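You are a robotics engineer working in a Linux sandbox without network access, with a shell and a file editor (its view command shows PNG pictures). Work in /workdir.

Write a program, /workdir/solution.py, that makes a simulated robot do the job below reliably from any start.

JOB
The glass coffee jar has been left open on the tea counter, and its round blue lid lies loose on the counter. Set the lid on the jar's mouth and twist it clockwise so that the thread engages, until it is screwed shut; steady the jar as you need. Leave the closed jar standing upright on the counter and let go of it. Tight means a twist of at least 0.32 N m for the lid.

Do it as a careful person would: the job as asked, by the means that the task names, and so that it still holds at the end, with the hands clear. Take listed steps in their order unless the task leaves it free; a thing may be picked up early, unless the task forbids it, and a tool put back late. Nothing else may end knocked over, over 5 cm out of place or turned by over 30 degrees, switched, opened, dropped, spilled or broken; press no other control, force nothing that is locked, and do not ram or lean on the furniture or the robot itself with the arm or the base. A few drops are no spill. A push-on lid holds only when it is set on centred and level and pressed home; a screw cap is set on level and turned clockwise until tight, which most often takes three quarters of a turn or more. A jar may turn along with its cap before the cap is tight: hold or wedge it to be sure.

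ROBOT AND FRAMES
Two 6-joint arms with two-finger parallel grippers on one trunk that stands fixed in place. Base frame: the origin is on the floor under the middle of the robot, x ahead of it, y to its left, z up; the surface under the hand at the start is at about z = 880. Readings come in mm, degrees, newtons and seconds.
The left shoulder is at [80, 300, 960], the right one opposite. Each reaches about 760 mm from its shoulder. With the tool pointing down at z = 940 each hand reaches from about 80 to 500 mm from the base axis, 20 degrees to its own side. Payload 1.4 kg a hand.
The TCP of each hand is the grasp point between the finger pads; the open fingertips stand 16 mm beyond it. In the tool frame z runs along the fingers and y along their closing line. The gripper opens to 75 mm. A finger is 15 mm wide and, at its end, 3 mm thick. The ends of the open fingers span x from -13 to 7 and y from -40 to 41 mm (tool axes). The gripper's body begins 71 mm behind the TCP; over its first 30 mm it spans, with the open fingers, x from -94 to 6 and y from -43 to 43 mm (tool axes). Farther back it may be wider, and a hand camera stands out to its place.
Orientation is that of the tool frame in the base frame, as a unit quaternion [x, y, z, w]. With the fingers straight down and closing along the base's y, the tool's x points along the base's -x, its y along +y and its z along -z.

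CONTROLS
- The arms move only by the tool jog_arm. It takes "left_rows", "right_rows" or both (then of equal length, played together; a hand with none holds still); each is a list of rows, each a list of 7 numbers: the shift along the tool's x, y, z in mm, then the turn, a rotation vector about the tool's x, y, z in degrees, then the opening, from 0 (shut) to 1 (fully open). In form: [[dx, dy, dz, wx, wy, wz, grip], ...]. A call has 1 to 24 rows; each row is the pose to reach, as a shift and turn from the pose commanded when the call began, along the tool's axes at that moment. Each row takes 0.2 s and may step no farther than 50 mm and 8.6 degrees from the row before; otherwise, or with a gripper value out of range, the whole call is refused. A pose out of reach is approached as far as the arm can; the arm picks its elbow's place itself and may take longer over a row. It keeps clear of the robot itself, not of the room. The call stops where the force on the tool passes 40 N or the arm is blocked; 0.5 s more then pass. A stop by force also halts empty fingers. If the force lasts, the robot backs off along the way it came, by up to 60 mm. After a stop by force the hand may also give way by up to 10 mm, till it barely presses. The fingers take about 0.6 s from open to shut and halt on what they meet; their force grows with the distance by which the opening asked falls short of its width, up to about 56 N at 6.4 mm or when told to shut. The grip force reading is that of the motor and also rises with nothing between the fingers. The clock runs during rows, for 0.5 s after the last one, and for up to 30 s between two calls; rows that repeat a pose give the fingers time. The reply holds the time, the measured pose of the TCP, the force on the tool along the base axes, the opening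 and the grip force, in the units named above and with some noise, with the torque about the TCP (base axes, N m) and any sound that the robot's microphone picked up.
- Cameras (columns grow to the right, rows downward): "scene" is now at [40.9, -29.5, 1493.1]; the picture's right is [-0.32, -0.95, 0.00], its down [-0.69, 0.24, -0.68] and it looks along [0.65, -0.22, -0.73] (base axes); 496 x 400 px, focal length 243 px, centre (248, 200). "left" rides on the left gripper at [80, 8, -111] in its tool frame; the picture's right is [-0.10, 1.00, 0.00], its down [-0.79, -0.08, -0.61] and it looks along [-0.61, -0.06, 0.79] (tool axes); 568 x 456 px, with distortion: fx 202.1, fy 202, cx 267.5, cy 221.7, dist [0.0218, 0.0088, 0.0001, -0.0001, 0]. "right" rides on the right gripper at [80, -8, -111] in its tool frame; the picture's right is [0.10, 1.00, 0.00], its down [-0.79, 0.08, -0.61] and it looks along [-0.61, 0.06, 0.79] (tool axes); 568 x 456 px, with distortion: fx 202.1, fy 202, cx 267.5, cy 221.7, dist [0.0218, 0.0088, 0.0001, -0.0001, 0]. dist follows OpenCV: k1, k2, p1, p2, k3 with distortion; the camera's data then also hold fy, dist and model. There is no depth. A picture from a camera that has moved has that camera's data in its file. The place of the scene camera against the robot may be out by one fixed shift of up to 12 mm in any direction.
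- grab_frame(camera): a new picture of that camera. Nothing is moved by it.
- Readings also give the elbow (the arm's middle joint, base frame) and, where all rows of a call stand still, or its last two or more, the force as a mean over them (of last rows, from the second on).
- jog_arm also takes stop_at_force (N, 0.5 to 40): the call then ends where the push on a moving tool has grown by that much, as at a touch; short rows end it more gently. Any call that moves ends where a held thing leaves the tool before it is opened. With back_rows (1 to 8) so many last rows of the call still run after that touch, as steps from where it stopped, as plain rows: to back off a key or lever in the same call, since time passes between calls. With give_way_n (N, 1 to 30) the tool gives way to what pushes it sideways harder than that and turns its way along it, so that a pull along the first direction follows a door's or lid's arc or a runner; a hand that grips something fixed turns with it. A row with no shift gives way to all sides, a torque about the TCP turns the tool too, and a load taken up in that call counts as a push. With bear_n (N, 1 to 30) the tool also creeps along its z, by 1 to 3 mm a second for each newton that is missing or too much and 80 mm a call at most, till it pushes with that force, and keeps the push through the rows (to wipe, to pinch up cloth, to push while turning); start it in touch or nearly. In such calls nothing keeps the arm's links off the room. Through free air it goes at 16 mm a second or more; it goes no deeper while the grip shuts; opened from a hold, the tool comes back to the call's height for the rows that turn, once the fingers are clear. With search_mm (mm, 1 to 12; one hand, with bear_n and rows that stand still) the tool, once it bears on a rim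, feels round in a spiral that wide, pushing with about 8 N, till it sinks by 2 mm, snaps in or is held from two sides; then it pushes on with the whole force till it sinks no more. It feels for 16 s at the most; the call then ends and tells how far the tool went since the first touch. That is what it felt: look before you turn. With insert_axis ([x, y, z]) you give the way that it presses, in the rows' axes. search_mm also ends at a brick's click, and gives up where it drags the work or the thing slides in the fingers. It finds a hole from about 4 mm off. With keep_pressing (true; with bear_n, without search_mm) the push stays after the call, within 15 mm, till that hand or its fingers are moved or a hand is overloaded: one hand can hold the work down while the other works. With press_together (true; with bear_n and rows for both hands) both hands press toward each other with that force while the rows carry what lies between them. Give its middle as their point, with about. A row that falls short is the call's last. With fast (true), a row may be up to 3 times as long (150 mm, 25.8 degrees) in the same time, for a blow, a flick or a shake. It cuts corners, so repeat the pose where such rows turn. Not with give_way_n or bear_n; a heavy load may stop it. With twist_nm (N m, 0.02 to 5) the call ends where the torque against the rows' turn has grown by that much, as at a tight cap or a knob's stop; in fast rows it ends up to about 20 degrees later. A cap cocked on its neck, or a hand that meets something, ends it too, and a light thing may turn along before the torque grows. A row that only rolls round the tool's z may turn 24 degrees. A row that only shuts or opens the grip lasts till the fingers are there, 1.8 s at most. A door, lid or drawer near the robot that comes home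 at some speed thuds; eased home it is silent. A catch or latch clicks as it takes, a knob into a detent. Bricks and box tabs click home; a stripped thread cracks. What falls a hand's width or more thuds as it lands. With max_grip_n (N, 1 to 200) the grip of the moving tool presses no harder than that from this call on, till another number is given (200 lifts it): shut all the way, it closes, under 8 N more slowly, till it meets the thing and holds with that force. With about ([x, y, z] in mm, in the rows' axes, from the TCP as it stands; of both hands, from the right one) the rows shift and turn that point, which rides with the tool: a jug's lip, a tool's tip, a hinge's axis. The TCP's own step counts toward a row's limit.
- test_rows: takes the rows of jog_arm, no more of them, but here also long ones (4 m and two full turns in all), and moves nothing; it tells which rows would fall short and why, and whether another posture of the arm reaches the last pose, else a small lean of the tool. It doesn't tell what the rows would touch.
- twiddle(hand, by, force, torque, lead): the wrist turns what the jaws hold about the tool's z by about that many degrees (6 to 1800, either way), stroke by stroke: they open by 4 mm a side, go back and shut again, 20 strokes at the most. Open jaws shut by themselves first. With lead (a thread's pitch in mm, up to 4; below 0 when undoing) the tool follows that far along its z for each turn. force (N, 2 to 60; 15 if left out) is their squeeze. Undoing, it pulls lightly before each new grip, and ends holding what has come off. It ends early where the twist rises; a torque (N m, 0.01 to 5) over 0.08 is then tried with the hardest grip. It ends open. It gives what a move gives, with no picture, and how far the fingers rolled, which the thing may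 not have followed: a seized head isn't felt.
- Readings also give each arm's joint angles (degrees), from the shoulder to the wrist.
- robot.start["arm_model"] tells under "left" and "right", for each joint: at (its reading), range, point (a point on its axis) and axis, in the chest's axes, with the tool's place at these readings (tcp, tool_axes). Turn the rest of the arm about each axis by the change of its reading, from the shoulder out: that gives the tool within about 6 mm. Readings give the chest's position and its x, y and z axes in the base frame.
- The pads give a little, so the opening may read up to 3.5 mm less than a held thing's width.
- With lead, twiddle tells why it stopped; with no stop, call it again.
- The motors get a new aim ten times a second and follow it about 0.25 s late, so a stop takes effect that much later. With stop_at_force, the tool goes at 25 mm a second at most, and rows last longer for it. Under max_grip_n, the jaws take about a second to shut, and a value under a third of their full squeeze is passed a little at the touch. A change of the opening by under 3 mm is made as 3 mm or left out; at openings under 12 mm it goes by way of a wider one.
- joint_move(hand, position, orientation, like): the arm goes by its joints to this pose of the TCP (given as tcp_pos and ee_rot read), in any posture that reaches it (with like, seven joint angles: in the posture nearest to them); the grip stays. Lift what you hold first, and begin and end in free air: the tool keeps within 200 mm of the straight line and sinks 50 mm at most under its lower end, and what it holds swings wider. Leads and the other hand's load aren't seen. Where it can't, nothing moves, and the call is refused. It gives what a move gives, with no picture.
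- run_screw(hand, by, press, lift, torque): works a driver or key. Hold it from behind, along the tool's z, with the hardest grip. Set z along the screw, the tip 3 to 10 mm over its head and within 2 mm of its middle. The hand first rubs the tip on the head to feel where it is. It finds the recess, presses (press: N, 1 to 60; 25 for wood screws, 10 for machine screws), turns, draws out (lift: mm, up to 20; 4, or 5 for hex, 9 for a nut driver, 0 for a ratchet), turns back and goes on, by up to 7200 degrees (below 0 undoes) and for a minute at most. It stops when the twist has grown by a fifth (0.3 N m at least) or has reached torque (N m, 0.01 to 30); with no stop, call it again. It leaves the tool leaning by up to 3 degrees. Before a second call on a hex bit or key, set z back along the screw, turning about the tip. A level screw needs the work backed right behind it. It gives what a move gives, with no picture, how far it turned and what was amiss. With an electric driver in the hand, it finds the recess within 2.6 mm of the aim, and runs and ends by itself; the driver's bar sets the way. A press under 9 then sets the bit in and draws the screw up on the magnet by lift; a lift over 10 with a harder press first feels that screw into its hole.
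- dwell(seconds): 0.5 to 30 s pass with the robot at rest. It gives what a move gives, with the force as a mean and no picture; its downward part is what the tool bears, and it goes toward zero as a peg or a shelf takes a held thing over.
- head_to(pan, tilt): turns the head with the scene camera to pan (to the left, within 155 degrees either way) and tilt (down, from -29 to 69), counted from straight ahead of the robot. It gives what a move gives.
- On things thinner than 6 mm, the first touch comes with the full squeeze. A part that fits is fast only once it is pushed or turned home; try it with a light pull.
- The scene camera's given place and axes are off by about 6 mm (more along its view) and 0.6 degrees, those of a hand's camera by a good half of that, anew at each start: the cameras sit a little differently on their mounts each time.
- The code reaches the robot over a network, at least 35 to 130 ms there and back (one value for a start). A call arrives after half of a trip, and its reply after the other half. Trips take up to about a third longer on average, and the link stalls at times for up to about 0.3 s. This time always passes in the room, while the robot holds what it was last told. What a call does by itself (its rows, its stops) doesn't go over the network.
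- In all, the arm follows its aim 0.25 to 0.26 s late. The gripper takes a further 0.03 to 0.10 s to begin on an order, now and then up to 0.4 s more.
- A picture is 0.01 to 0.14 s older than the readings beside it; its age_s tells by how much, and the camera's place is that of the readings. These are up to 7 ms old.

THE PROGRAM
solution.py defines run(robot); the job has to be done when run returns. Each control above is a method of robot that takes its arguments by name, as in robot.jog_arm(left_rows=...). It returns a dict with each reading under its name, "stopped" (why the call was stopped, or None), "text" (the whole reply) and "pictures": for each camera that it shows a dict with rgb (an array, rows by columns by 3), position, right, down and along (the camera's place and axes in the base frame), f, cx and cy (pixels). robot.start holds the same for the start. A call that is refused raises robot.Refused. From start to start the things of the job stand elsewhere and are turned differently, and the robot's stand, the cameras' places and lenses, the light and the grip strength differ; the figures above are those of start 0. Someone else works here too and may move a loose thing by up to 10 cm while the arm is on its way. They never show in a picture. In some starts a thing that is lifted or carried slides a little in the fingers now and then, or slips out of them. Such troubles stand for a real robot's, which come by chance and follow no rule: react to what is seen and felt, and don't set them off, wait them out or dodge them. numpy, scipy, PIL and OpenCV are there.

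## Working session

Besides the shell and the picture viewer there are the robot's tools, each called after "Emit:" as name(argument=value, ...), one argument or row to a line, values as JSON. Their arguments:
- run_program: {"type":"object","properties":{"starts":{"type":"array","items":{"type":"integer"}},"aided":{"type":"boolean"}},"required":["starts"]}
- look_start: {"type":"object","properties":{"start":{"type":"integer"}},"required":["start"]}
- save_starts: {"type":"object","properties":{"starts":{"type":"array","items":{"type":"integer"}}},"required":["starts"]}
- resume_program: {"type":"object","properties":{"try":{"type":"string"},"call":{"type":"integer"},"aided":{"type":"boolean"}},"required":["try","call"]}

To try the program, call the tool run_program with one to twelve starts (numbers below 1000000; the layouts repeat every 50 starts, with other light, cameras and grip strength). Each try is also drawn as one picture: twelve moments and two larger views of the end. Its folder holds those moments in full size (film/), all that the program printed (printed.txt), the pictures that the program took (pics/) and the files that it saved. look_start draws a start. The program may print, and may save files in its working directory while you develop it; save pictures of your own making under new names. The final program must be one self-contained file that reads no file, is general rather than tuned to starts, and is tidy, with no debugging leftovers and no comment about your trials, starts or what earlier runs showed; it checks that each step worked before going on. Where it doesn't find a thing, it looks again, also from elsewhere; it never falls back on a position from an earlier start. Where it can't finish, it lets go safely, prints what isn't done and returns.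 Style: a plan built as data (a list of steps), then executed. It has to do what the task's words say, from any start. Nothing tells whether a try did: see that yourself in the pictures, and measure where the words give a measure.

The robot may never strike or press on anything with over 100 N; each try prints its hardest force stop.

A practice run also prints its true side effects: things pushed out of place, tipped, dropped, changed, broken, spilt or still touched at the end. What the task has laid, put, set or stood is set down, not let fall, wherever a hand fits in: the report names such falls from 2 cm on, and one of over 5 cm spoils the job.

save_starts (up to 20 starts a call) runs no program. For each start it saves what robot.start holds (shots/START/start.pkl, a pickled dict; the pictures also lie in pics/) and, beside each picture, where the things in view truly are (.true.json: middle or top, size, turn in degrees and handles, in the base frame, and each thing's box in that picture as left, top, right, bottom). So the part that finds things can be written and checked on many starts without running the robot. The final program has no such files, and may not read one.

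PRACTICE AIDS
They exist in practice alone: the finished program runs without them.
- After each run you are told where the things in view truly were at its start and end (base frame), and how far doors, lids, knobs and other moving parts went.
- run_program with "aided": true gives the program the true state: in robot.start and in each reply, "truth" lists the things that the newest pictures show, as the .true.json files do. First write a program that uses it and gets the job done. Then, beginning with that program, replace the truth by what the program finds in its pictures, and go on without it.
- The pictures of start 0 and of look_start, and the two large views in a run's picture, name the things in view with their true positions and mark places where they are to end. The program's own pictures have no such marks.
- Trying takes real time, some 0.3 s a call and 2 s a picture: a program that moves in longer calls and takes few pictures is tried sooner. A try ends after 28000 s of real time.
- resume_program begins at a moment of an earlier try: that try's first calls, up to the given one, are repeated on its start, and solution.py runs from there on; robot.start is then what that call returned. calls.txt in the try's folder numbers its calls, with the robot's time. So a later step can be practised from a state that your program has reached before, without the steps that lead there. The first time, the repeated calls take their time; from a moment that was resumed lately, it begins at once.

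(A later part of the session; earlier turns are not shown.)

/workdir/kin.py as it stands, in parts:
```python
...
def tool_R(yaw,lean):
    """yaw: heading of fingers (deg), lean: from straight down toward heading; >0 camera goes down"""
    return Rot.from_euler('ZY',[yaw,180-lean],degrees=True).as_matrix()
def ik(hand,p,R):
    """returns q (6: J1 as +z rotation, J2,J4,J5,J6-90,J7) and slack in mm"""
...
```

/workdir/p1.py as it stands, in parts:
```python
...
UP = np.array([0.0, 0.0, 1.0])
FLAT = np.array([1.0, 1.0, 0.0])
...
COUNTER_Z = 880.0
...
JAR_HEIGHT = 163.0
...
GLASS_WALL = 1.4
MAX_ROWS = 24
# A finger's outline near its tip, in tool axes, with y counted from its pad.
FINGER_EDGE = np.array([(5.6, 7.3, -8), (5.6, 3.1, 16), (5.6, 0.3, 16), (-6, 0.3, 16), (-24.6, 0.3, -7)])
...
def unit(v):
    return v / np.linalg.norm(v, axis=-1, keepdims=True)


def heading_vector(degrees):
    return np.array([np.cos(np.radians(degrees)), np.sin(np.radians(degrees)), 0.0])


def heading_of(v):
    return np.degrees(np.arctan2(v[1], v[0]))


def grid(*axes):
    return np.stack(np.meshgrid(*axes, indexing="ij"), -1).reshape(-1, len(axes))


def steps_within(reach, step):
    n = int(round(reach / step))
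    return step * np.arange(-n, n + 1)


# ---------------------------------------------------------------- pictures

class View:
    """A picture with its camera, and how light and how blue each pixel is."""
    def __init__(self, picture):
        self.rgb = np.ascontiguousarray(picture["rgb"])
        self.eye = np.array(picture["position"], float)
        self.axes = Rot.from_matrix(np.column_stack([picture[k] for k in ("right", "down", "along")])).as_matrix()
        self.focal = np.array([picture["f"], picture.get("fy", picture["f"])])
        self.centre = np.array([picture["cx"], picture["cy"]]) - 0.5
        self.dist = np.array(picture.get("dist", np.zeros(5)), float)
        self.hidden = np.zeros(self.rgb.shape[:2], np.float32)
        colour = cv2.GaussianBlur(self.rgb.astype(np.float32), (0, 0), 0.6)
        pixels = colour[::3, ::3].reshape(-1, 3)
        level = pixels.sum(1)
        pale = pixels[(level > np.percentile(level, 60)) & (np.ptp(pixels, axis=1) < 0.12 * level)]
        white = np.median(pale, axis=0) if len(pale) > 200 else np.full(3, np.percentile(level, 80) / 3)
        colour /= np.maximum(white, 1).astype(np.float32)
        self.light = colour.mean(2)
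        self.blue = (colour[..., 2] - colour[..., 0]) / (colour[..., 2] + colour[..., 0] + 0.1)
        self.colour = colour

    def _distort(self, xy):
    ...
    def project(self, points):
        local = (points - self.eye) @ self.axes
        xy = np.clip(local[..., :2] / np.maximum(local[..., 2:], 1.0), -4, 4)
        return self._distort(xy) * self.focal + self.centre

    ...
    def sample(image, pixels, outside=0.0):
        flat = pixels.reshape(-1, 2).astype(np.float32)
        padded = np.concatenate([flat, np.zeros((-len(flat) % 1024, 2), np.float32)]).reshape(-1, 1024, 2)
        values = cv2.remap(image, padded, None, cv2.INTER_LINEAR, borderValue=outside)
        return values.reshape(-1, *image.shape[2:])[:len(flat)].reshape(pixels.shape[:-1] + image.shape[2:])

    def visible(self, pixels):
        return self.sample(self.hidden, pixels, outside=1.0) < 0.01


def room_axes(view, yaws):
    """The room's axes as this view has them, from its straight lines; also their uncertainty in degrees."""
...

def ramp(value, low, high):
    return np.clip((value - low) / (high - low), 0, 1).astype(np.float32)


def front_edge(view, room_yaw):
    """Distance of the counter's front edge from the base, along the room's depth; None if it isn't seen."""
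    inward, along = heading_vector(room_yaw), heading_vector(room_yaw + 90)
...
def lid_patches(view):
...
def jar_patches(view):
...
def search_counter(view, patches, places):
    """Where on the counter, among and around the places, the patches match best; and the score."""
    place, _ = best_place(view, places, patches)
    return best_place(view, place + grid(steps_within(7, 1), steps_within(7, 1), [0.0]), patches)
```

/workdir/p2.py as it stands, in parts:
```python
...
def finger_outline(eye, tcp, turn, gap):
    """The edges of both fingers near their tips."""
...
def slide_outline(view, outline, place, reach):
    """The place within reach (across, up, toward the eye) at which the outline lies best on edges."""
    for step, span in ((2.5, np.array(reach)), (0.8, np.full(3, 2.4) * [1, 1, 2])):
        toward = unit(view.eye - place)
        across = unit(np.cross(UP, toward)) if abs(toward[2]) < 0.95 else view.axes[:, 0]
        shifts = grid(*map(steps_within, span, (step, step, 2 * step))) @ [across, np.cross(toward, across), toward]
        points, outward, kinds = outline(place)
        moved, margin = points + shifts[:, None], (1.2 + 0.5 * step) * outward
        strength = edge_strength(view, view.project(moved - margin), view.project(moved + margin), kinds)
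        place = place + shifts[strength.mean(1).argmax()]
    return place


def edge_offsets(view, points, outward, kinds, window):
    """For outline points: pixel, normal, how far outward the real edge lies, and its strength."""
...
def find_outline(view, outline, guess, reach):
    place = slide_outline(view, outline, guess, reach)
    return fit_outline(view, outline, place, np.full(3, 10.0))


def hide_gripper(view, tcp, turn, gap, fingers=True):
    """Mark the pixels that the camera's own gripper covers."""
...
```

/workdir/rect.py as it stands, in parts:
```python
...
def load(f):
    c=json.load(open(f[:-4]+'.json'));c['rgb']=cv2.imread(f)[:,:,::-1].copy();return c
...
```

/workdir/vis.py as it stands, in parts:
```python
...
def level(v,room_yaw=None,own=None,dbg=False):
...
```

View /workdir/my/m.png

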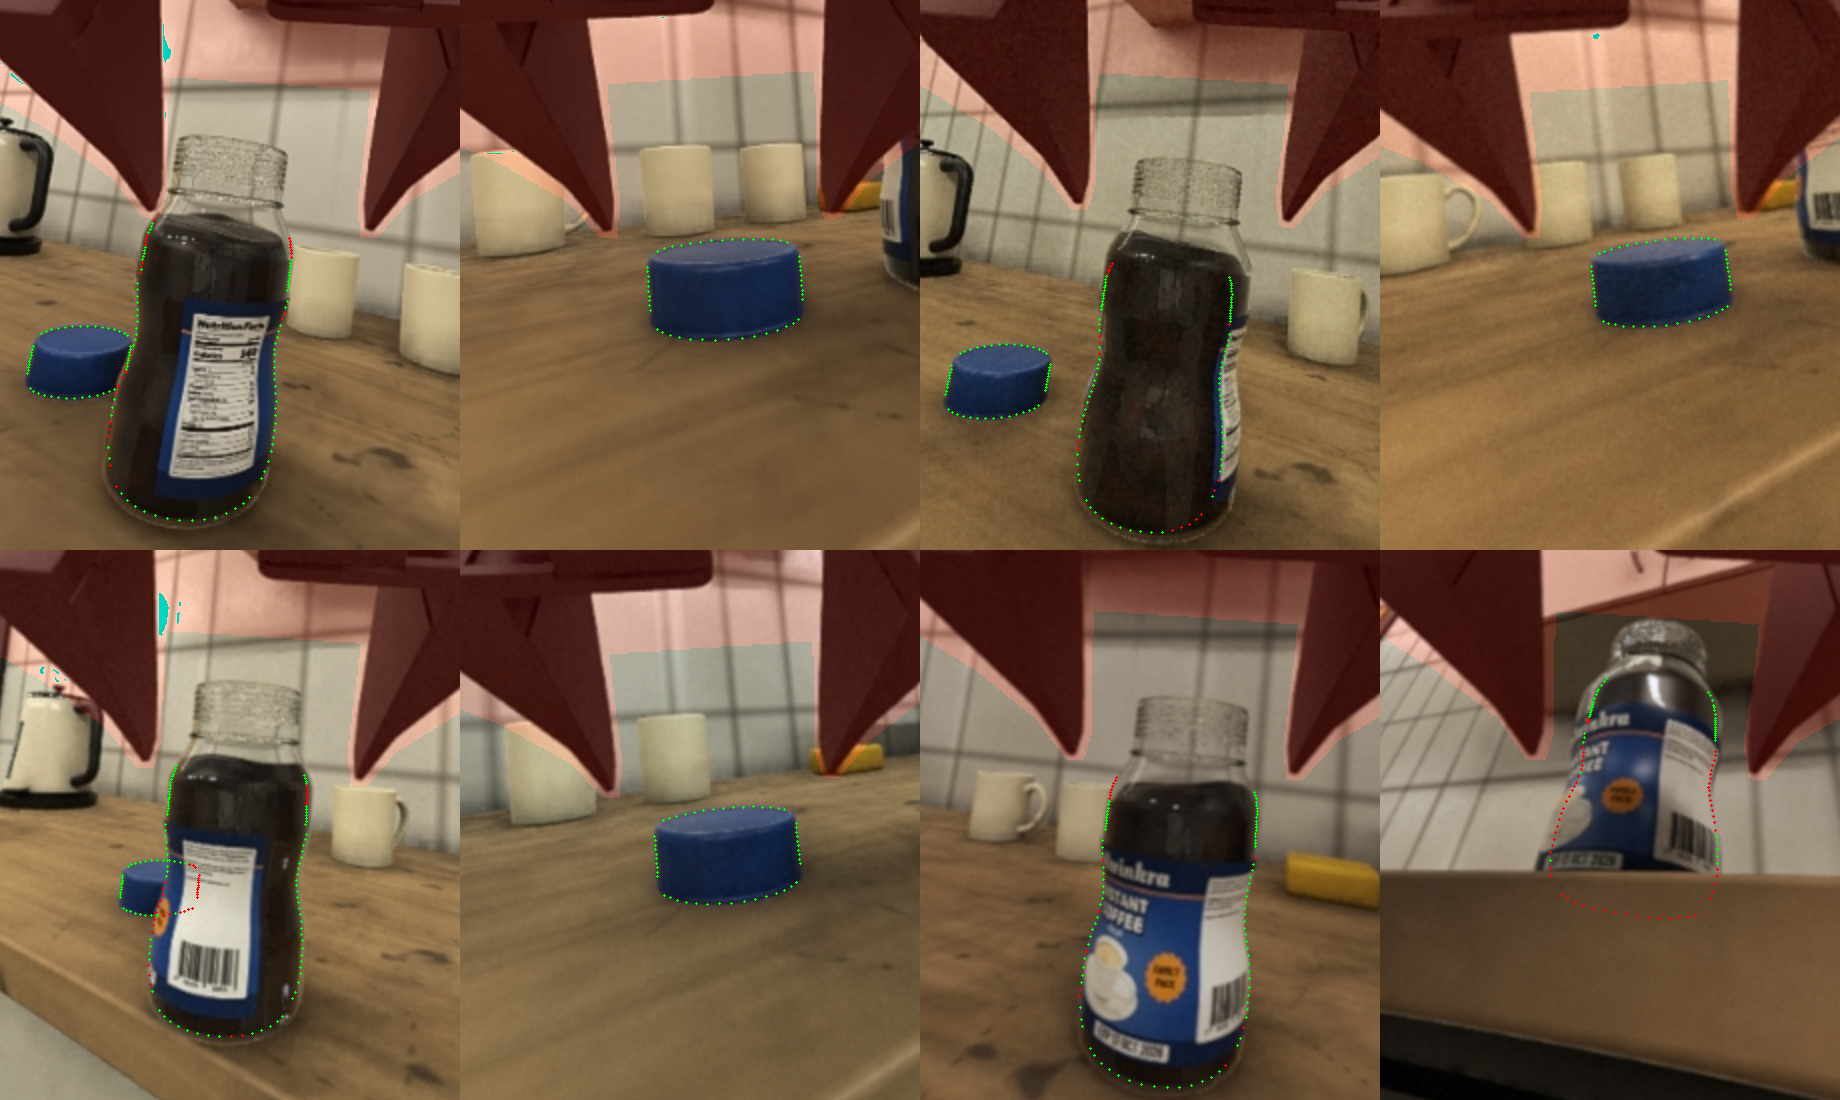

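```bash
cd /workdir; cat > t9.py <<'E'
from kin import *
np.set_printoptions(precision=2,suppress=True,linewidth=200)
for s in (3,13):
    L=pickle.load(open(f'runs/006_start{s}/log.pkl','rb'))['log']
    for side in('left','right'):
        E=[e for e in L if e['side']==side]
        qc=np.array([ik(side,e['aim'],Rot.from_quat(e['aq']).as_matrix())[0] for e in E])
        qm=np.array([ik(side,e['p'],Rot.from_quat(e['q']).as_matrix())[0] for e in E])
        x=qc[1:]-qm[:-1];y=qc[1:]-qm[1:]
        print(s,side,'creep',np.abs([e['p2']-e['p'] for e in E if 'p2' in e]).max(0),'F sd',np.std([e['F'] for e in E],0),'M sd',np.std([e['M'] for e in E],0), 'M2 sd',np.std([e['M2'] for e in E if 'M2' in e],0))
        for j in range(6):
            out=''
            for a,b in((-9,-2),(-2,-1),(-1,-.5),(-.5,-.2),(-.2,.2),(.2,.5),(.5,1),(1,2),(2,9)):
                m=(x[:,j]>a)&(x[:,j]<=b)
                out+=' %5.2f(%.2f)'%(y[m,j].mean(),y[m,j].std()) if m.any() else '      -     '
            print('  j',j,out)
E
python3 t9.py
```

```text
3 left creep [0.3 0.6 0.7] F sd [6.38 2.46 3.92] M sd [0.05 0.08 0.07] M2 sd [0.03 0.05 0.04]
  j 0  -0.03(0.21)  0.10(0.18)  0.25(0.17)  0.16(0.03)  0.17(0.05)  0.46(0.06)  0.52(0.15)  0.60(0.22)  0.58(0.22)
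  j 1   0.90(1.01)  0.53(0.71) -0.65(0.00) -0.32(0.00)  0.85(0.22)  0.96(0.07)  1.02(0.00)  1.03(0.73)  2.04(1.29)
  j 2  -3.88(2.79) -7.86(0.00) -2.26(2.37) -0.59(0.00)      -      -2.57(2.85) -5.59(0.31) -2.51(3.03) -3.90(1.93)
  j 3   3.58(2.71)  1.10(2.58)      -       5.21(0.01)  5.27(0.22)  0.22(0.00)      -       3.66(2.14)  4.20(2.88)
  j 4  -0.82(0.20) -0.63(0.13) -0.72(0.14) -0.39(0.11) -0.12(0.17) -0.23(0.21) -0.05(0.00) -0.06(0.14)  0.05(0.29)
  j 5  -1.17(0.34) -0.73(0.45) -0.67(0.32) -0.72(0.07)  0.04(0.00) -0.86(0.01) -0.70(0.10) -0.31(0.42) -0.08(0.56)
3 right creep [0.1 0.5 0.3] F sd [2.54 1.31 2.14] M sd [0.05 0.08 0.06] M2 sd [0.04 0.04 0.03]
  j 0  -0.25(0.14) -0.22(0.09) -0.08(0.05) -0.24(0.07)  0.11(0.14)  0.19(0.07)  0.36(0.01)  0.33(0.12)  0.20(0.17)
  j 1  -0.52(0.14) -0.63(0.24) -0.52(0.11) -0.24(0.01)  0.07(0.11)  0.31(0.08)  0.38(0.16)  0.24(0.23)  0.34(0.16)
  j 2  -0.66(0.21) -0.59(0.06) -0.72(0.11) -0.13(0.00) -0.06(0.12)  0.18(0.03)  0.44(0.11)  0.45(0.35)  0.65(0.28)
  j 3  -0.50(0.27) -0.43(0.14) -0.35(0.25) -0.16(0.00)  0.04(0.21)  0.34(0.00)  0.13(0.14)  0.41(0.19)  0.41(0.33)
  j 4  -0.37(0.27) -0.47(0.14) -0.30(0.20) -0.10(0.15)  0.02(0.03)  0.21(0.09)      -       0.32(0.10)  0.28(0.29)
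  j 5  -0.44(0.07) -0.31(0.12) -0.31(0.10) -0.23(0.05)  0.02(0.12)  0.12(0.10)  0.25(0.15)  0.28(0.13)  0.43(0.09)
13 left creep [0.1 0.1 0.3] F sd [6.19 2.41 3.91] M sd [0.05 0.08 0.05] M2 sd [0.04 0.07 0.03]
  j 0  -0.15(0.18)  0.04(0.18) -0.04(0.10)  0.09(0.01)  0.17(0.07)  0.36(0.07)  0.39(0.10)  0.48(0.20)  0.37(0.18)
  j 1   0.90(1.07)  0.66(0.60)  0.89(0.00) -0.50(0.00)  0.59(0.33)      -       1.14(0.11)  1.20(0.35)  2.24(1.17)
  j 2  -3.90(2.99) -5.26(3.02) -5.50(0.00) -7.33(0.00) -4.97(0.85)  0.12(0.00)      -      -2.67(3.01) -4.27(1.67)
  j 3   4.59(2.48)  3.61(2.66)  0.00(0.38) -0.07(0.00)      -       5.70(0.00)  3.85(2.53)  5.90(0.00)  4.17(2.95)
  j 4  -0.44(0.30) -0.43(0.11) -0.21(0.28) -0.34(0.11) -0.12(0.02)  0.01(0.04) -0.01(0.15) -0.08(0.16)  0.15(0.20)
  j 5  -1.41(0.45) -0.65(0.55) -0.96(0.31) -0.98(0.01) -0.96(0.18) -0.51(0.60) -0.98(0.06)  0.35(0.00) -0.18(0.60)
13 right creep [0.1 0.2 0.1] F sd [3.2  1.22 2.08] M sd [0.06 0.08 0.04] M2 sd [0.04 0.05 0.03]
  j 0  -0.29(0.20) -0.32(0.07) -0.15(0.09) -0.20(0.04) -0.06(0.15)  0.03(0.00)  0.14(0.14)  0.19(0.14)  0.23(0.13)
  j 1  -0.52(0.16) -0.53(0.16) -0.52(0.15) -0.32(0.09)  0.02(0.17)  0.21(0.05)  0.43(0.12)  0.40(0.12)  0.24(0.09)
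  j 2  -0.43(0.17) -0.50(0.16) -0.65(0.01) -0.30(0.16)  0.11(0.15)  0.36(0.06)  0.45(0.09)  0.36(0.07)  0.61(0.26)
  j 3  -0.79(0.24) -0.73(0.22) -0.32(0.18) -0.42(0.00) -0.02(0.04)  0.22(0.05)  0.24(0.06)  0.24(0.29)  0.43(0.21)
  j 4  -0.32(0.22) -0.13(0.27) -0.13(0.31) -0.39(0.05) -0.07(0.00)  0.14(0.26)  0.45(0.15)  0.31(0.19)  0.36(0.32)
  j 5  -0.32(0.10) -0.32(0.11) -0.24(0.11) -0.06(0.07)  0.03(0.08)  0.38(0.00)  0.35(0.10)  0.33(0.13)  0.35(0.12)
```

```bash
cd /workdir; cat > t10.py <<'E'
from kin import *
np.set_printoptions(precision=1,suppress=True,linewidth=200)
L=pickle.load(open(f'runs/006_start3/log.pkl','rb'))['log']
for e in [e for e in L if e['side']=='left'][:14]:
    qc,sc=ik('left',e['aim'],Rot.from_quat(e['aq']).as_matrix());qm,sm=ik('left',e['p'],Rot.from_quat(e['q']).as_matrix())
    print(qc,'%.1f'%sc,e['j'],'%.1f'%sm,e['p']-e['aim'],e['F'])
E
python3 t10.py; head -20 runs/006_start3/calls.txt | tail -12
```

```text
[-21.2  20.7  65.1  42.5  -1.6  -0.6] 51.0 [21.5 20.7  0.  65.3 42.2 88.4  0.1] 51.2 [-0.4 -2.8 -0.6] [ 1.6 -1.2  0. ]
[-20.7  22.4  65.6  40.   -6.1   3.8] 51.9 [21.1 21.9  0.  65.3 40.6 84.6 -3.5] 51.3 [-3.5 -1.4  4.1] [-9.8  2.5 -7. ]
[-23.1  20.3  68.4  39.5  -0.8  -0. ] 57.6 [23.1 21.   0.  68.6 39.7 89.  -0.4] 57.9 [ 0.9 -0.1 -7.7] [ 3.6 -0.1  1.5]
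[-22.2  20.4  68.1  40.1  -2.2   1.7] 56.8 [22.7 21.1  0.  68.5 40.  88.3 -1.6] 58.1 [-0.3 -2.9 -9.2] [ 0.1 -1.2 -1.3]
[-22.6  18.5  70.3  38.5  -2.7   0.8] 61.6 [22.8 19.   0.  69.8 39.1 88.1 -1. ] 60.5 [ 0.9  0.4 -3.2] [ 6.6 -2.1  2.8]
[-21.9  21.   65.3  40.8  -1.8  -0.2] 51.3 [22.1 20.3  0.  66.  40.3 88.1  0. ] 52.9 [-2.2 -1.2  3.4] [-9.   3.6 -6.6]
[-21.   20.   63.2  45.5  -3.    3.3] 47.3 [21.3 20.3  0.  62.9 45.8 87.5 -2.9] 46.6 [-0.3 -1.6 -1.3] [ 1.7 -1.1  1. ]
[-18.7  24.6  53.7  51.   -5.3   5.9] 31.1 [19.  24.2  0.  53.8 50.9 85.2 -5.4] 30.9 [-1.3 -1.2  2.6] [-5.2  0.1 -3.1]
[-21.1  31.6  42.5  55.9  -4.9   4.4] 16.2 [20.9 31.4  0.  42.1 56.1 85.2 -4.6] 15.6 [0.5 2.9 3.9] [-5.7  1.6 -5.9]
[-24.6  22.8  62.8  42.9   2.7   3. ] 46.6 [24.4 23.9  0.  61.6 43.8 92.4 -3.2] 44.6 [ 2.1 -0.1 -3.2] [ 4.5 -2.   3.7]
[-18.   25.2  58.7  42.4  -7.1  -0.4] 39.2 [18.3 25.1  0.  58.3 42.9 83.2  0.1] 38.7 [-1.3 -0.7  1.7] [-5.8  1.3 -4.4]
[-20.2  31.7  42.7  51.   -3.4  -0.2] 16.4 [19.9 31.7  0.  42.1 51.5 85.9  0.2] 15.6 [-0.8  1.4  4. ] [0.5 0.7 1.1]
[-18.6  35.5  41.5  48.8  -7.4   5.7] 15.0 [18.8 34.7  0.  41.5 49.4 83.3 -5.3] 14.9 [-3.8  0.1  4.6] [ 2.9 -1.3  2. ]
[-17.6  47.2  13.8  70.2  -8.1   2.9] -11.9 [18.3 45.4  0.  18.  65.6 82.6 -4. ] 0.2 [-1.1 -4.  -5.2] [ 0.3 -0.6  1.6]
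9 14.9 s jog_arm
10 15.9 s jog_arm
11 18.4 s dwell
12 19.7 s jog_arm
13 20.8 s jog_arm
14 22.2 s jog_arm
15 23.6 s jog_arm
16 25.2 s jog_arm
17 27.8 s dwell
18 29.2 s jog_arm
19 30.6 s jog_arm
20 31.8 s jog_arm
```

```bash
cd /workdir
python3 - <<'E'
s=open('/workdir/p2.py').read()
s=s.replace("""        place = place + shifts[strength.mean(1).argmax()]
""","""        beyond = view.project(moved + 6 * outward)
        strength -= 0.4 * view.sample(view.solid, beyond) * view.visible(beyond)
        place = place + shifts[strength.mean(1).argmax()]
""")
open('/workdir/p2.py','w').write(s)
s=open('/workdir/p1.py').read()
s=s.replace("""        self.colour = colour
""","""        self.solid = np.maximum(1 - ramp(self.light, 0.25, 0.45), ramp(self.blue, 0.05, 0.25))
        self.colour = colour
""")
s=s.replace('''def ramp(value, low, high):
    return np.clip((value - low) / (high - low), 0, 1).astype(np.float32)


''','')
s=s.replace('''# ---------------------------------------------------------------- pictures
''','''def ramp(value, low, high):
    return np.clip((value - low) / (high - low), 0, 1).astype(np.float32)


# ---------------------------------------------------------------- pictures
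''')
s=s.replace("MAX_ROWS = 24\n",'''
# The robot: mm and degrees.
MAX_ROWS = 24
ARM_BASES = {"left": np.array([60.0, 300.0, 960.0]), "right": np.array([60.0, -300.0, 960.0])}
SHOULDER_OFFSET, UPPER_ARM, FOREARM, WRIST_LINK = 20.0, 264.0, 252.2, 74.0
WRIST_IN_TOOL = np.array([-44.0, 0.0, -166.3])
JOINT_LAG = np.array([0.22, 0.42, 0.48, 0.40, 0.28, 0.30])
''')
open('/workdir/p1.py','w').write(s)
E
cat > p3.py <<'E'


# ---------------------------------------------------------------- the hands

class Trouble(Exception):
    """A step did not work."""


def tool_turn(heading, lean):
    """Fingers along this heading, leaning up from straight down by this much, closing line level."""
    return Rot.from_euler("ZY", [heading, 180 - lean], degrees=True)


def joint_angles(side, place, turn):
    """The six joint angles for a tool pose, each from its neutral place, and the reach that is left over."""
    wrist = place + turn.apply(WRIST_IN_TOOL) - ARM_BASES[side]
    swing = np.arctan2(wrist[1], wrist[0])
    pitch, yaw, roll = (Rot.from_euler("z", -swing) * turn * Rot.from_euler("y", -np.pi / 2)).as_euler("YZX")
    out = np.hypot(*wrist[:2]) - SHOULDER_OFFSET - WRIST_LINK * np.cos(pitch)
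    up = wrist[2] + WRIST_LINK * np.sin(pitch)
    span = np.hypot(out, up)
    elbow = np.arccos(np.clip((span ** 2 - UPPER_ARM ** 2 - FOREARM ** 2) / (2 * UPPER_ARM * FOREARM), -1, 1))
    shoulder = np.arctan2(out, up) - np.arctan2(FOREARM * np.sin(elbow), UPPER_ARM + FOREARM * np.cos(elbow))
    nod = pitch - shoulder - elbow + np.radians(76.2)
    return np.degrees([swing, shoulder, elbow, nod, yaw, roll]), UPPER_ARM + FOREARM - span


def within_reach(side, place, turn, spare=8.0):
    angles, left_over = joint_angles(side, place, turn)
    return left_over > spare and np.all(np.abs(angles[2:]) < [155, 83, 83, 112])


class Hand:
    """One arm. It keeps the commanded pose, and how the hand and its camera truly stand against the readings."""

    def __init__(self, robot, side, readings):
        self.robot, self.side, self.readings = robot, side, readings
        self.aim, self.aim_turn, self.opening = self.place, self.read_turn, 1.0
        self.skew = Rot.identity()
        first = View(robot.start["pictures"][side])
        self.mount = self.read_turn.inv().apply(first.eye - self.place)
        self.mount_turn = self.read_turn.inv() * Rot.from_matrix(first.axes)
        self.true_mount = None
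        self.find_mount(first)

    def reading(self, name):
        return np.array(self.readings[f"{self.side}_{name}"], float)

    @property
    def place(self):
        return self.reading("tcp_pos")

    @property
    def read_turn(self):
        return Rot.from_quat(self.reading("ee_rot"))

    @property
    def turn(self):
        return self.read_turn * self.skew

    @property
    def gap(self):
        return float(self.reading("finger_gap"))

    def find_mount(self, view):
        """Learn where the camera truly sits, from where it sees its own fingertips."""
        turn = Rot.from_matrix(view.axes) * self.mount_turn.inv()
        tcp, _, share = find_outline(view, lambda at: finger_outline(view.eye, at, turn, self.gap),
                                     view.eye - turn.apply(self.mount), (13, 13, 20))
        if share > 0.75:
            self.true_mount = turn.inv().apply(view.eye - tcp)

    def look(self, room_yaw, mask_fingers=True):
        """A picture from this hand, with the camera's pose put right by the fingertips and the room's lines."""
        view = View(self.robot.grab_frame(camera=self.side)["pictures"][self.side])
        if self.true_mount is None:
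            self.find_mount(view)
        mount = self.mount if self.true_mount is None else self.true_mount
        read_turn = Rot.from_matrix(view.axes) * self.mount_turn.inv()
        tcp = view.eye - read_turn.apply(self.mount)
        self.readings.update({f"{self.side}_tcp_pos": tcp, f"{self.side}_ee_rot": read_turn.as_quat()})

        def stand(fingers):
            view.axes, view.eye = (self.turn * self.mount_turn).as_matrix(), tcp + self.turn.apply(mount)
            hide_gripper(view, tcp, self.turn, self.gap, fingers)

        stand(True)
        seen_axes, doubt = room_axes(view, room_yaw + steps_within(9, 1.5))
        skew = read_turn.inv() * Rot.from_euler("z", room_yaw, degrees=True) * Rot.from_matrix(seen_axes.T) * self.turn
        if doubt < 0.45 and np.degrees(skew.magnitude()) < 12:
            self.skew = skew
        stand(mask_fingers)
        return view

    def play(self, poses, **options):
        """Run through commanded poses (place, turn), one a row. Returns why it was stopped, if it was."""
        for first in range(0, len(poses), MAX_ROWS):
            part, back = poses[first:first + MAX_ROWS], self.aim_turn.inv()
            rows = [[*map(float, back.apply(place - self.aim)), *map(float, (back * turn).as_rotvec(degrees=True)),
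                     self.opening] for place, turn in part]
            self.readings.update(self.robot.jog_arm(**{f"{self.side}_rows": rows}, **options))
            if self.readings["stopped"]:
                self.aim, self.aim_turn = self.place, self.read_turn
                return self.readings["stopped"]
            self.aim, self.aim_turn = part[-1]
        return None

    def command(self, place, read_turn, step):
        """Move the command along a straight line, by step mm a row at the most."""
        rotation = (read_turn * self.aim_turn.inv()).as_rotvec(degrees=True)
        count = 1 + int(max(np.linalg.norm(place - self.aim) / step, np.linalg.norm(rotation) / min(6.0, step / 2)))
        stopped = self.play([(self.aim + share * (place - self.aim),
                              Rot.from_rotvec(share * rotation, degrees=True) * self.aim_turn)
                             for share in np.arange(1, count + 1) / count])
        if stopped:
            raise Trouble(f"the {self.side} hand was stopped: {stopped}")

    def travel(self, place, turn=None, step=25.0):
        """Go straight to a place and a true orientation, to within what the soft joints lag."""
        self.command(place, self.read_turn if turn is None else turn * self.skew.inv(), step)

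    def nudge(self, place, turn, step=6.0, loaded=False):
        """One move toward a pose, with each joint commanded beyond it by as much as it is going to lag."""
        goal = turn * self.skew.inv()
        wanted, now, aimed = (joint_angles(self.side, *pose)[0] for pose in (
            (place, goal), (self.place, self.read_turn), (self.aim, self.aim_turn)))
        way = np.sign(wanted - now) * (np.abs(wanted - now) > 0.04)
        lag = aimed - now if loaded else way * np.clip(way * (aimed - now), JOINT_LAG, 2.5 * JOINT_LAG)
        rates = np.column_stack([joint_angles(self.side, place + d[:3], Rot.from_rotvec(d[3:], degrees=True) * goal)[0]
                                 - wanted for d in 0.05 * np.eye(6)]) / 0.05
        lead = np.linalg.lstsq(rates, lag, rcond=1e-3)[0]
        self.command(place + lead[:3], Rot.from_rotvec(lead[3:], degrees=True) * goal, step)

    def misses(self, place, turn):
        """How far the hand is from a pose: in mm, and in degrees."""
        return np.linalg.norm(place - self.place), np.degrees((turn * self.turn.inv()).magnitude())

    def settle(self, place, turn, within=1.2, step=6.0, loaded=False, tries=6):
        for _ in range(tries):
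            distance, angle = self.misses(place, turn)
            if distance < within and angle < 0.7 * within:
                return True
            self.nudge(place, turn, step, loaded)
        return False

    def grip(self, opening, force=200):
        self.opening = opening
        self.play([(self.aim, self.aim_turn)] * 2, max_grip_n=force)
E
cat > p4.py <<'E'


# ---------------------------------------------------------------- the job

PARKED = {"left": np.array([330.0, 330.0, 1060.0]), "right": np.array([330.0, -330.0, 1060.0])}
NECK_LEAN, NECK_GRIP_HEIGHT = 62.0, 152.0
WAIST_GRIP_HEIGHT, WAIST_GRIP_DEPTH, WAIST_HEADING = 56.0, 8.0, 25.0
LID_LEAN, LID_GRIP_HEIGHT, LID_GRIP_DEPTH = 52.0, 18.5, 4.0
SPOT_FROM_EDGE, SPOT_FROM_LEFT_ARM = 58.0, 545.0
ROOM_FOR_LID = 150.0


class Job:
    def __init__(self, robot):
        self.robot, self.readings = robot, dict(robot.start)
        self.left, self.right = (Hand(robot, side, self.readings) for side in ("left", "right"))
        self.room_yaw = self.edge = self.lid = self.jar = None

    def on_counter(self, depth, sideways):
        return (np.multiply.outer(self.edge + depth, heading_vector(self.room_yaw))
                + np.multiply.outer(sideways, heading_vector(self.room_yaw + 90)) + COUNTER_Z * UP)

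    def park(self, hand):
        hand.travel(PARKED[hand.side], tool_turn(0, 45))

    def clear_the_view(self):
        for hand in (self.left, self.right):
            hand.travel(hand.place + [-50, 0, 60])
            self.park(hand)

    def survey(self):
        self.readings.update(self.robot.head_to(pan=-3, tilt=50))
        view = View(self.robot.grab_frame(camera="scene")["pictures"]["scene"])
        axes, _ = room_axes(view, steps_within(30, 1.5))
        self.room_yaw = heading_of(axes[:, 0])
        view.axes = Rot.from_euler("z", self.room_yaw, degrees=True).as_matrix() @ axes.T @ view.axes
        self.edge = front_edge(view, self.room_yaw)
        places = self.on_counter(*grid(np.arange(20, 330, 6), np.arange(-420, 400, 6)).T)
        self.lid, _ = search_counter(view, lid_patches(view), places)
        self.jar, _ = search_counter(view, jar_patches(view), places)
        spots = self.on_counter(SPOT_FROM_EDGE, np.arange(-20.0, 80.0))
        self.spot = spots[np.abs(np.linalg.norm(spots - ARM_BASES["left"], axis=1) - SPOT_FROM_LEFT_ARM).argmin()]

    def see(self, hand, outline, guess, reach, least):
        view = hand.look(self.room_yaw)
        place, _, share = find_outline(view, lambda at: outline(view.eye, at), guess, reach)
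        if share < least:
            raise Trouble(f"the {hand.side} hand does not see it")
        return place

    def approach(self, hand, outline, foot, heading, lean, stations, least):
        """Go through stations (back from the thing, above its foot), looking anew at each."""
        turn, ahead = tool_turn(heading, lean), heading_vector(heading)
        hand.travel(foot - stations[0][0] * ahead + stations[0][1] * UP, turn)
        foot = self.see(hand, outline, foot, (32, 25, 40), least)
        for back, height in stations[1:]:
            hand.settle(foot - back * ahead + height * UP, turn, step=10.0)
            foot = self.see(hand, outline, foot, (8, 8, 10), least)
        return foot

    def grip_neck(self):
        hand = self.right
        heading = heading_of(self.jar - ARM_BASES["right"])
        self.neck_turn = tool_turn(heading, NECK_LEAN)
        foot = self.approach(hand, jar_outline, self.jar, heading, NECK_LEAN,
                             [(100, NECK_GRIP_HEIGHT), (55, NECK_GRIP_HEIGHT)], 0.35)
        hand.settle(foot + NECK_GRIP_HEIGHT * UP, self.neck_turn, within=1.5)
        hand.grip(0.0)
        self.jar_to_hand = hand.place - self.jar

    def carry_jar(self, goal):
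        hand, end = self.right, goal + self.jar_to_hand
        start = hand.place
        hand.settle(start + 12 * UP, self.neck_turn, within=3.0, loaded=True, tries=10)
        count = 1 + int(np.linalg.norm(end - start) / 50)
        first, last = heading_of(self.neck_turn.apply(UP)), heading_of(end - ARM_BASES["right"])
        for share in np.arange(1, count + 1) / count:
            self.neck_turn = tool_turn(first + share * (last - first), NECK_LEAN)
            hand.nudge(start + share * (end - start) + 12 * UP, self.neck_turn, 10.0, loaded=True)
        hand.settle(end + 8 * UP, self.neck_turn, within=3.0, loaded=True)
        hand.travel(end - 2 * UP, self.neck_turn, step=4.0)
        self.jar = goal

    def make_room_for_lid(self):
        apart = (self.lid - self.jar) @ heading_vector(self.room_yaw + 90)
        if apart < ROOM_FOR_LID:
            self.carry_jar(self.on_counter(SPOT_FROM_EDGE, self.lid @ heading_vector(self.room_yaw + 90) - ROOM_FOR_LID))

    def pick_lid(self):
        hand = self.left
        heading = heading_of(self.lid - ARM_BASES["left"])
        turn = tool_turn(heading, LID_LEAN)
        hand.travel(self.lid - 90 * heading_vector(heading) + 110 * UP, turn)
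        foot = self.approach(hand, lid_outline, self.lid, heading, LID_LEAN,
                             [(70, 70), (30, 45), (LID_GRIP_DEPTH, LID_GRIP_HEIGHT)], 0.5)
        hand.settle(foot - LID_GRIP_DEPTH * heading_vector(heading) + LID_GRIP_HEIGHT * UP, turn)
        hand.grip(0.0)
        hand.travel(hand.place + 40 * UP - 25 * heading_vector(heading), turn, step=10.0)
        hand.travel(self.spot + [0, 190, 80], tool_turn(-10, LID_LEAN), step=15.0)

    def bring_jar(self):
        hand = self.right
        self.carry_jar(self.spot)
        hand.grip(1.0)
        self.jar_by_right = hand.place - NECK_GRIP_HEIGHT * UP
        hand.travel(hand.place - 100 * unit(self.neck_turn.apply(UP) * FLAT), self.neck_turn, step=12.0)

    def face_waist(self):
        hand, heading = self.right, self.room_yaw + WAIST_HEADING
        hand.travel(self.jar_by_right - 100 * heading_vector(heading) + NECK_GRIP_HEIGHT * UP, tool_turn(heading, 90))
        self.jar_by_right = self.approach(hand, jar_outline, self.jar_by_right, heading, 90,
                                          [(100, 125), (90, WAIST_GRIP_HEIGHT)], 0.3)

    def hover_lid(self):
        hand = self.left
        self.lid_heading = heading_of(self.spot - ARM_BASES["left"])
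        turn, ahead = tool_turn(self.lid_heading, LID_LEAN), heading_vector(self.lid_heading)
        above = (JAR_HEIGHT + LID_GRIP_HEIGHT + 22) * UP
        hand.travel(self.spot - 70 * ahead + [0, 70, 0] + above, turn, step=15.0)
        hand.travel(self.spot - 50 * ahead + above, turn, step=15.0)
        self.jar_by_left = self.see(hand, jar_outline, self.spot, (32, 25, 40), 0.3)
        hand.settle(self.jar_by_left - LID_GRIP_DEPTH * ahead + (JAR_HEIGHT + LID_GRIP_HEIGHT + 8) * UP, turn)
        self.jar_by_left = self.see(hand, jar_outline, self.jar_by_left, (8, 8, 10), 0.3)


PLAN = [Job.clear_the_view, Job.survey, Job.grip_neck, Job.make_room_for_lid, Job.pick_lid, Job.bring_jar,
        Job.face_waist, Job.hover_lid]


def run(robot):
    job = Job(robot)
    for step in PLAN:
        step(job)
E
cat > dev.py <<'E'


# ======== development harness
import pickle, os, traceback
np.set_printoptions(precision=1, suppress=True, linewidth=200)
DEV = dict(calls=0, log=[], truth={}, step='', verbose=False)
class Spy:
    def __init__(s, robot): s._r = robot; s.start = robot.start; s.Refused = robot.Refused
    def __getattr__(s, name):
        def f(**kw):
            r = getattr(s._r, name)(**kw); DEV['calls'] += 1
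            if r.get('truth'):
                for t in r['truth']:
                    if t['name'] in ('lid', 'coffee jar'): DEV['truth'][t['name']] = t
            if r.get('stopped'): print('   STOP', name, r['stopped'])
            extra = [l for l in r['text'].split('\n') if l and not l.startswith(('time_s', 'left', 'right', 'chest', 'head', 'taken'))]
            if extra and name != 'test_rows': print('   TEXT', extra)
            if name == 'grab_frame': DEV['pic'] = r['pictures'][kw['camera']]
            elif DEV['verbose'] and name == 'jog_arm':
                h = 'left' if 'left_rows' in kw else 'right'
                print('   jog', DEV['calls'], h, len(kw[h + '_rows']), r[h + '_tcp_pos'], 'F', r[h + '_force'], 'M', r[h + '_moment'], r[h + '_finger_gap'], tr())
            return r
        return f
def tr():
    return ' '.join('%s %s y%d t%s' % (k[-3:], [int(x) for x in t['centre']], t['yaw'], t['tilt']) for k, t in DEV['truth'].items())
_look = Hand.look
def look(self, *a, **k):
    v = _look(self, *a, **k)
    DEV['log'].append(dict(step=DEV['step'], call=DEV['calls'], side=self.side, pic=DEV['pic'], eye=v.eye, axes=v.axes, tcp=self.place, turn=self.turn.as_quat(),
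                           gap=self.gap, truth=dict(DEV['truth']), fits=[]))
    return v
Hand.look = look
_fit = fit_outline
def fit_outline(view, outline, guess, leeway):
    r = _fit(view, outline, guess, leeway)
    if DEV['log'] and np.array_equal(view.eye, DEV['log'][-1]['eye']):
        e = DEV['log'][-1]; px, n, o, w = edge_offsets(view, *outline(r[0]), 2.0)
        e['fits'].append(dict(values=r[0], sd=r[1], share=r[2], px=px, o=o, w=w))
        print('   fit', len(DEV['log']) - 1, e['side'], len(px), r[0], 'sd', r[1], 'q %.2f' % r[2], 'tcp', e['tcp'], tr())
    return r
def save(job, name):
    st = {k: v for k, v in job.__dict__.items() if k not in ('robot', 'left', 'right', 'readings')}
    hands = {h: {k: v for k, v in getattr(job, h).__dict__.items() if k not in ('robot', 'readings')} for h in ('left', 'right')}
    pickle.dump((st, hands, {k: v for k, v in job.readings.items() if k != 'pictures'}, DEV['calls']), open(f'state_{name}.pkl', 'wb'))
def restore(robot, path):
    st, hands, rd, DEV['calls'] = pickle.load(open(path, 'rb'))
    job = Job.__new__(Job); job.__dict__.update(st); job.robot = robot; job.readings = rd
    for h in hands:
        o = Hand.__new__(Hand); o.__dict__.update(hands[h]); o.robot = robot; o.readings = rd; setattr(job, h, o)
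    return job
def traced(step):
    def f(job, *a, **k):
        DEV['step'] = step.__name__
        print('STEP', step.__name__)
        r = step(job, *a, **k)
        print('  done call', DEV['calls'], 't', job.readings['time_s'], 'gaps', job.left.gap, job.right.gap, tr())
        save(job, step.__name__)
        return r
    f.__name__ = step.__name__; f.__doc__ = step.__doc__
    return f
def dev_run(robot, body):
    try: body(Spy(robot))
    except Exception: traceback.print_exc(file=__import__('sys').stdout)
    pickle.dump(DEV['log'], open('log.pkl', 'wb'))
E
cat > x3.py <<'E'
def body(robot):
    job=Job(robot)
    for s in PLAN:
        DEV['verbose']=s.__name__ in('bring_jar',)
        traced(s)(job)
    job.right.look(job.room_yaw);robot.grab_frame(camera='scene')
def run(robot): dev_run(robot,body)
E
cat > mk.sh <<'E'
#!/bin/bash
cd /workdir; cat p1.py p2.py p3.py p4.py > lib.py
if [ -n "$1" ]; then cat lib.py dev.py $1 > solution.py; else cp lib.py solution.py; fi
python3 -c "import solution"
E
chmod +x mk.sh; ./mk.sh x3.py; python3 -c "
from lib import *
import kin
for y,l in((0,0),(-30,52),(40,90)):
    p=np.array([520,100,1000.]);print(joint_angles('left',p,tool_turn(y,l)),kin.ik('left',p,kin.tool_R(y,l)))
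"
```

```text
(array([-21.64443514,  61.77602351,   0.        , 104.42397649,
         0.        , -21.64443514]), np.float64(-76.50126800975954)) (array([-2.16444351e+01,  6.17845417e+01,  1.37607851e+01,  1.04454673e+02,
        2.58808179e-15, -2.16444351e+01]), np.float64(-76.4140174947812))
(array([-21.80584817,  15.41750141,  81.77899458,  17.28909701,
        -6.4486973 ,   5.06625662]), np.float64(125.89005200116281)) (array([-21.80584817,  15.41148943,  95.56922694,  17.30487663,
        -6.4486973 ,   5.06625662]), np.float64(125.98711848276008))
(array([-4.26976600e+01,  3.36015346e+01,  8.90009740e+01, -4.64025086e+01,
        8.26976600e+01,  3.30625081e-14]), np.float64(147.93030659650236)) (array([-4.26976600e+01,  3.36045582e+01,  1.02777816e+02, -4.63823741e+01,
        8.26976600e+01,  5.28606373e-14]), np.float64(147.99306820847886))
```

Emit:
run_program(
  starts=[0],
  aided=true,
)

```text
start 0: the program ran to its end; ended at 105 s after 85 calls; force stops 0; side effects: coffee jar/cap is still touched; picture: runs/007_start0/film.png
truly, at the start (base frame, mm): coffee jar middle [550.0, -88.0, 961.0], turned -63.0 degrees; lid middle [590.0, 23.0, 893.0], turned -7.0 degrees; tea counter drawer 1 middle [664.0, -167.0, 710.0], slid to 0.0 (shut 0.0, open 391.0); microwave door middle [371.0, -700.0, 1021.0], turned to 0.0 degrees (shut 0.0, open 100.0); kettle switch middle [780.0, 486.0, 918.0], turned to 0.0 degrees (shut 0.0, open 14.0); mug middle [849.0, -250.0, 927.0], turned -42.0 degrees
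truly, at the end (base frame, mm): coffee jar middle [550.0, 16.0, 961.0], turned -51.0 degrees; lid middle [545.0, 19.0, 1068.0], turned -10.0 degrees; tea counter drawer 1 middle [664.0, -167.0, 710.0], slid to 0.0 (shut 0.0, open 391.0); mug middle [866.0, -111.0, 927.0], turned -10.0 degrees; mug middle [883.0, 28.0, 927.0], turned -94.0 degrees; mug middle [849.0, -250.0, 927.0], turned -42.0 degrees
truly, parts that move: tea counter drawer 1 slides from 0 (shut) to 391 (open) mm: 0 at the start, 0 to 0 on the way, 0 at the end; microwave door turns from 0 (shut) to 100 (open) degrees: 0 at the start, 0 to 0 on the way, 0 at the end; kettle switch turns from 0 (shut) to 14 (open) degrees: 0 at the start, 0 to 0 on the way, 0 at the end; tea counter drawer 2 slides from 0 (shut) to 391 (open) mm: -0 at the start, -0 to -0 on the way, -0 at the end
.03, 0.0] 58.7 jar [538, -77, 975] y-60 t1 lid [561, 200, 936] y10 t1
   jog 61 right 5 [542.9, -28.5, 1050.4] F [-3.4, -3.1, -4.9] M [0.03, -0.04, 0.0] 58.7 jar [546, -31, 971] y-56 t1 lid [561, 200, 936] y10 t1
   jog 62 right 5 [545.2, 17.2, 1049.7] F [-6.1, -4.1, -7.9] M [0.07, -0.13, 0.03] 58.7 jar [548, 14, 969] y-51 t1 lid [561, 200, 936] y10 t1
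   jog 63 right 1 [546.0, 17.4, 1048.1] F [2.5, 1.5, -2.4] M [-0.05, 0.06, -0.02] 58.7 jar [549, 14, 967] y-51 t1 lid [561, 200, 936] y10 t1
   jog 64 right 1 [546.2, 17.1, 1047.1] F [0.9, 0.7, -3.2] M [-0.02, 0.04, -0.04] 58.7 jar [549, 14, 967] y-51 t1 lid [561, 200, 936] y10 t1
   jog 65 right 1 [546.2, 15.9, 1045.0] F [3.8, 2.0, -2.4] M [-0.05, 0.1, -0.07] 58.7 jar [548, 14, 964] y-51 t0 lid [561, 200, 936] y10 t1
   jog 66 right 1 [546.1, 16.6, 1044.9] F [-0.3, -0.2, -3.7] M [-0.04, 0.06, -0.01] 58.7 jar [548, 14, 964] y-51 t0 lid [561, 200, 936] y10 t1
   jog 67 right 1 [545.9, 16.7, 1045.3] F [3.0, 1.8, -2.5] M [-0.02, 0.04, -0.02] 58.7 jar [548, 14, 964] y-51 t0 lid [561, 200, 936] y10 t1
   jog 68 right 1 [546.1, 17.2, 1042.8] F [2.3, 0.7, -2.6] M [0.0, 0.03, -0.03] 58.7 jar [548, 15, 962] y-51 t1 lid [561, 200, 936] y10 t1
   jog 69 right 15 [546.7, 18.4, 1040.4] F [4.3, 1.9, 0.4] M [0.02, 0.04, 0.06] 58.7 jar [550, 16, 962] y-51 t0 lid [561, 200, 936] y10 t1
   jog 70 right 2 [544.8, 16.7, 1037.1] F [1.0, -0.1, -0.6] M [0.08, -0.07, -0.02] 74.9 jar [550, 16, 961] y-51 t0 lid [561, 200, 936] y10 t1
   jog 71 right 9 [461.1, -36.6, 1032.9] F [5.3, 3.2, 1.5] M [-0.04, 0.07, -0.02] 74.9 jar [550, 16, 961] y-51 t0 lid [561, 200, 936] y10 t1
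  done call 71 t 88.9 gaps 64.0 74.9 jar [550, 16, 961] y-51 t0 lid [561, 200, 936] y10 t1
STEP face_waist
   fit 5 right 105 [536.2  15.8 890.7] sd [0.8 0.3 0.6] q 0.63 tcp [ 450.3  -14.4 1015.2] jar [550, 16, 961] y-51 t0 lid [561, 200, 936] y10 t1
   fit 6 right 105 [535.5  16.8 887.3] sd [1.2 0.4 1.6] q 0.47 tcp [450.2 -11.9 946.4] jar [550, 16, 961] y-51 t0 lid [561, 200, 936] y10 t1
  done call 78 t 96.4 gaps 64.0 74.9 jar [550, 16, 961] y-51 t0 lid [561, 200, 936] y10 t1
STEP hover_lid
   fit 7 left 105 [540.8  12.6 897. ] sd [0.6 0.5 1.1] q 0.44 tcp [ 514.8   39.2 1085.7] jar [550, 16, 961] y-51 t0 lid [522, 43, 1068] y-9 t1
   fit 8 left 105 [540.2  12.3 898.4] sd [0.7 0.5 1.4] q 0.33 tcp [ 537.8   14.9 1086.6] jar [550, 16, 961] y-51 t0 lid [545, 19, 1068] y-10 t1
  done call 83 t 103.9 gaps 64.0 74.9 jar [550, 16, 961] y-51 t0 lid [545, 19, 1068] y-10 t1
```

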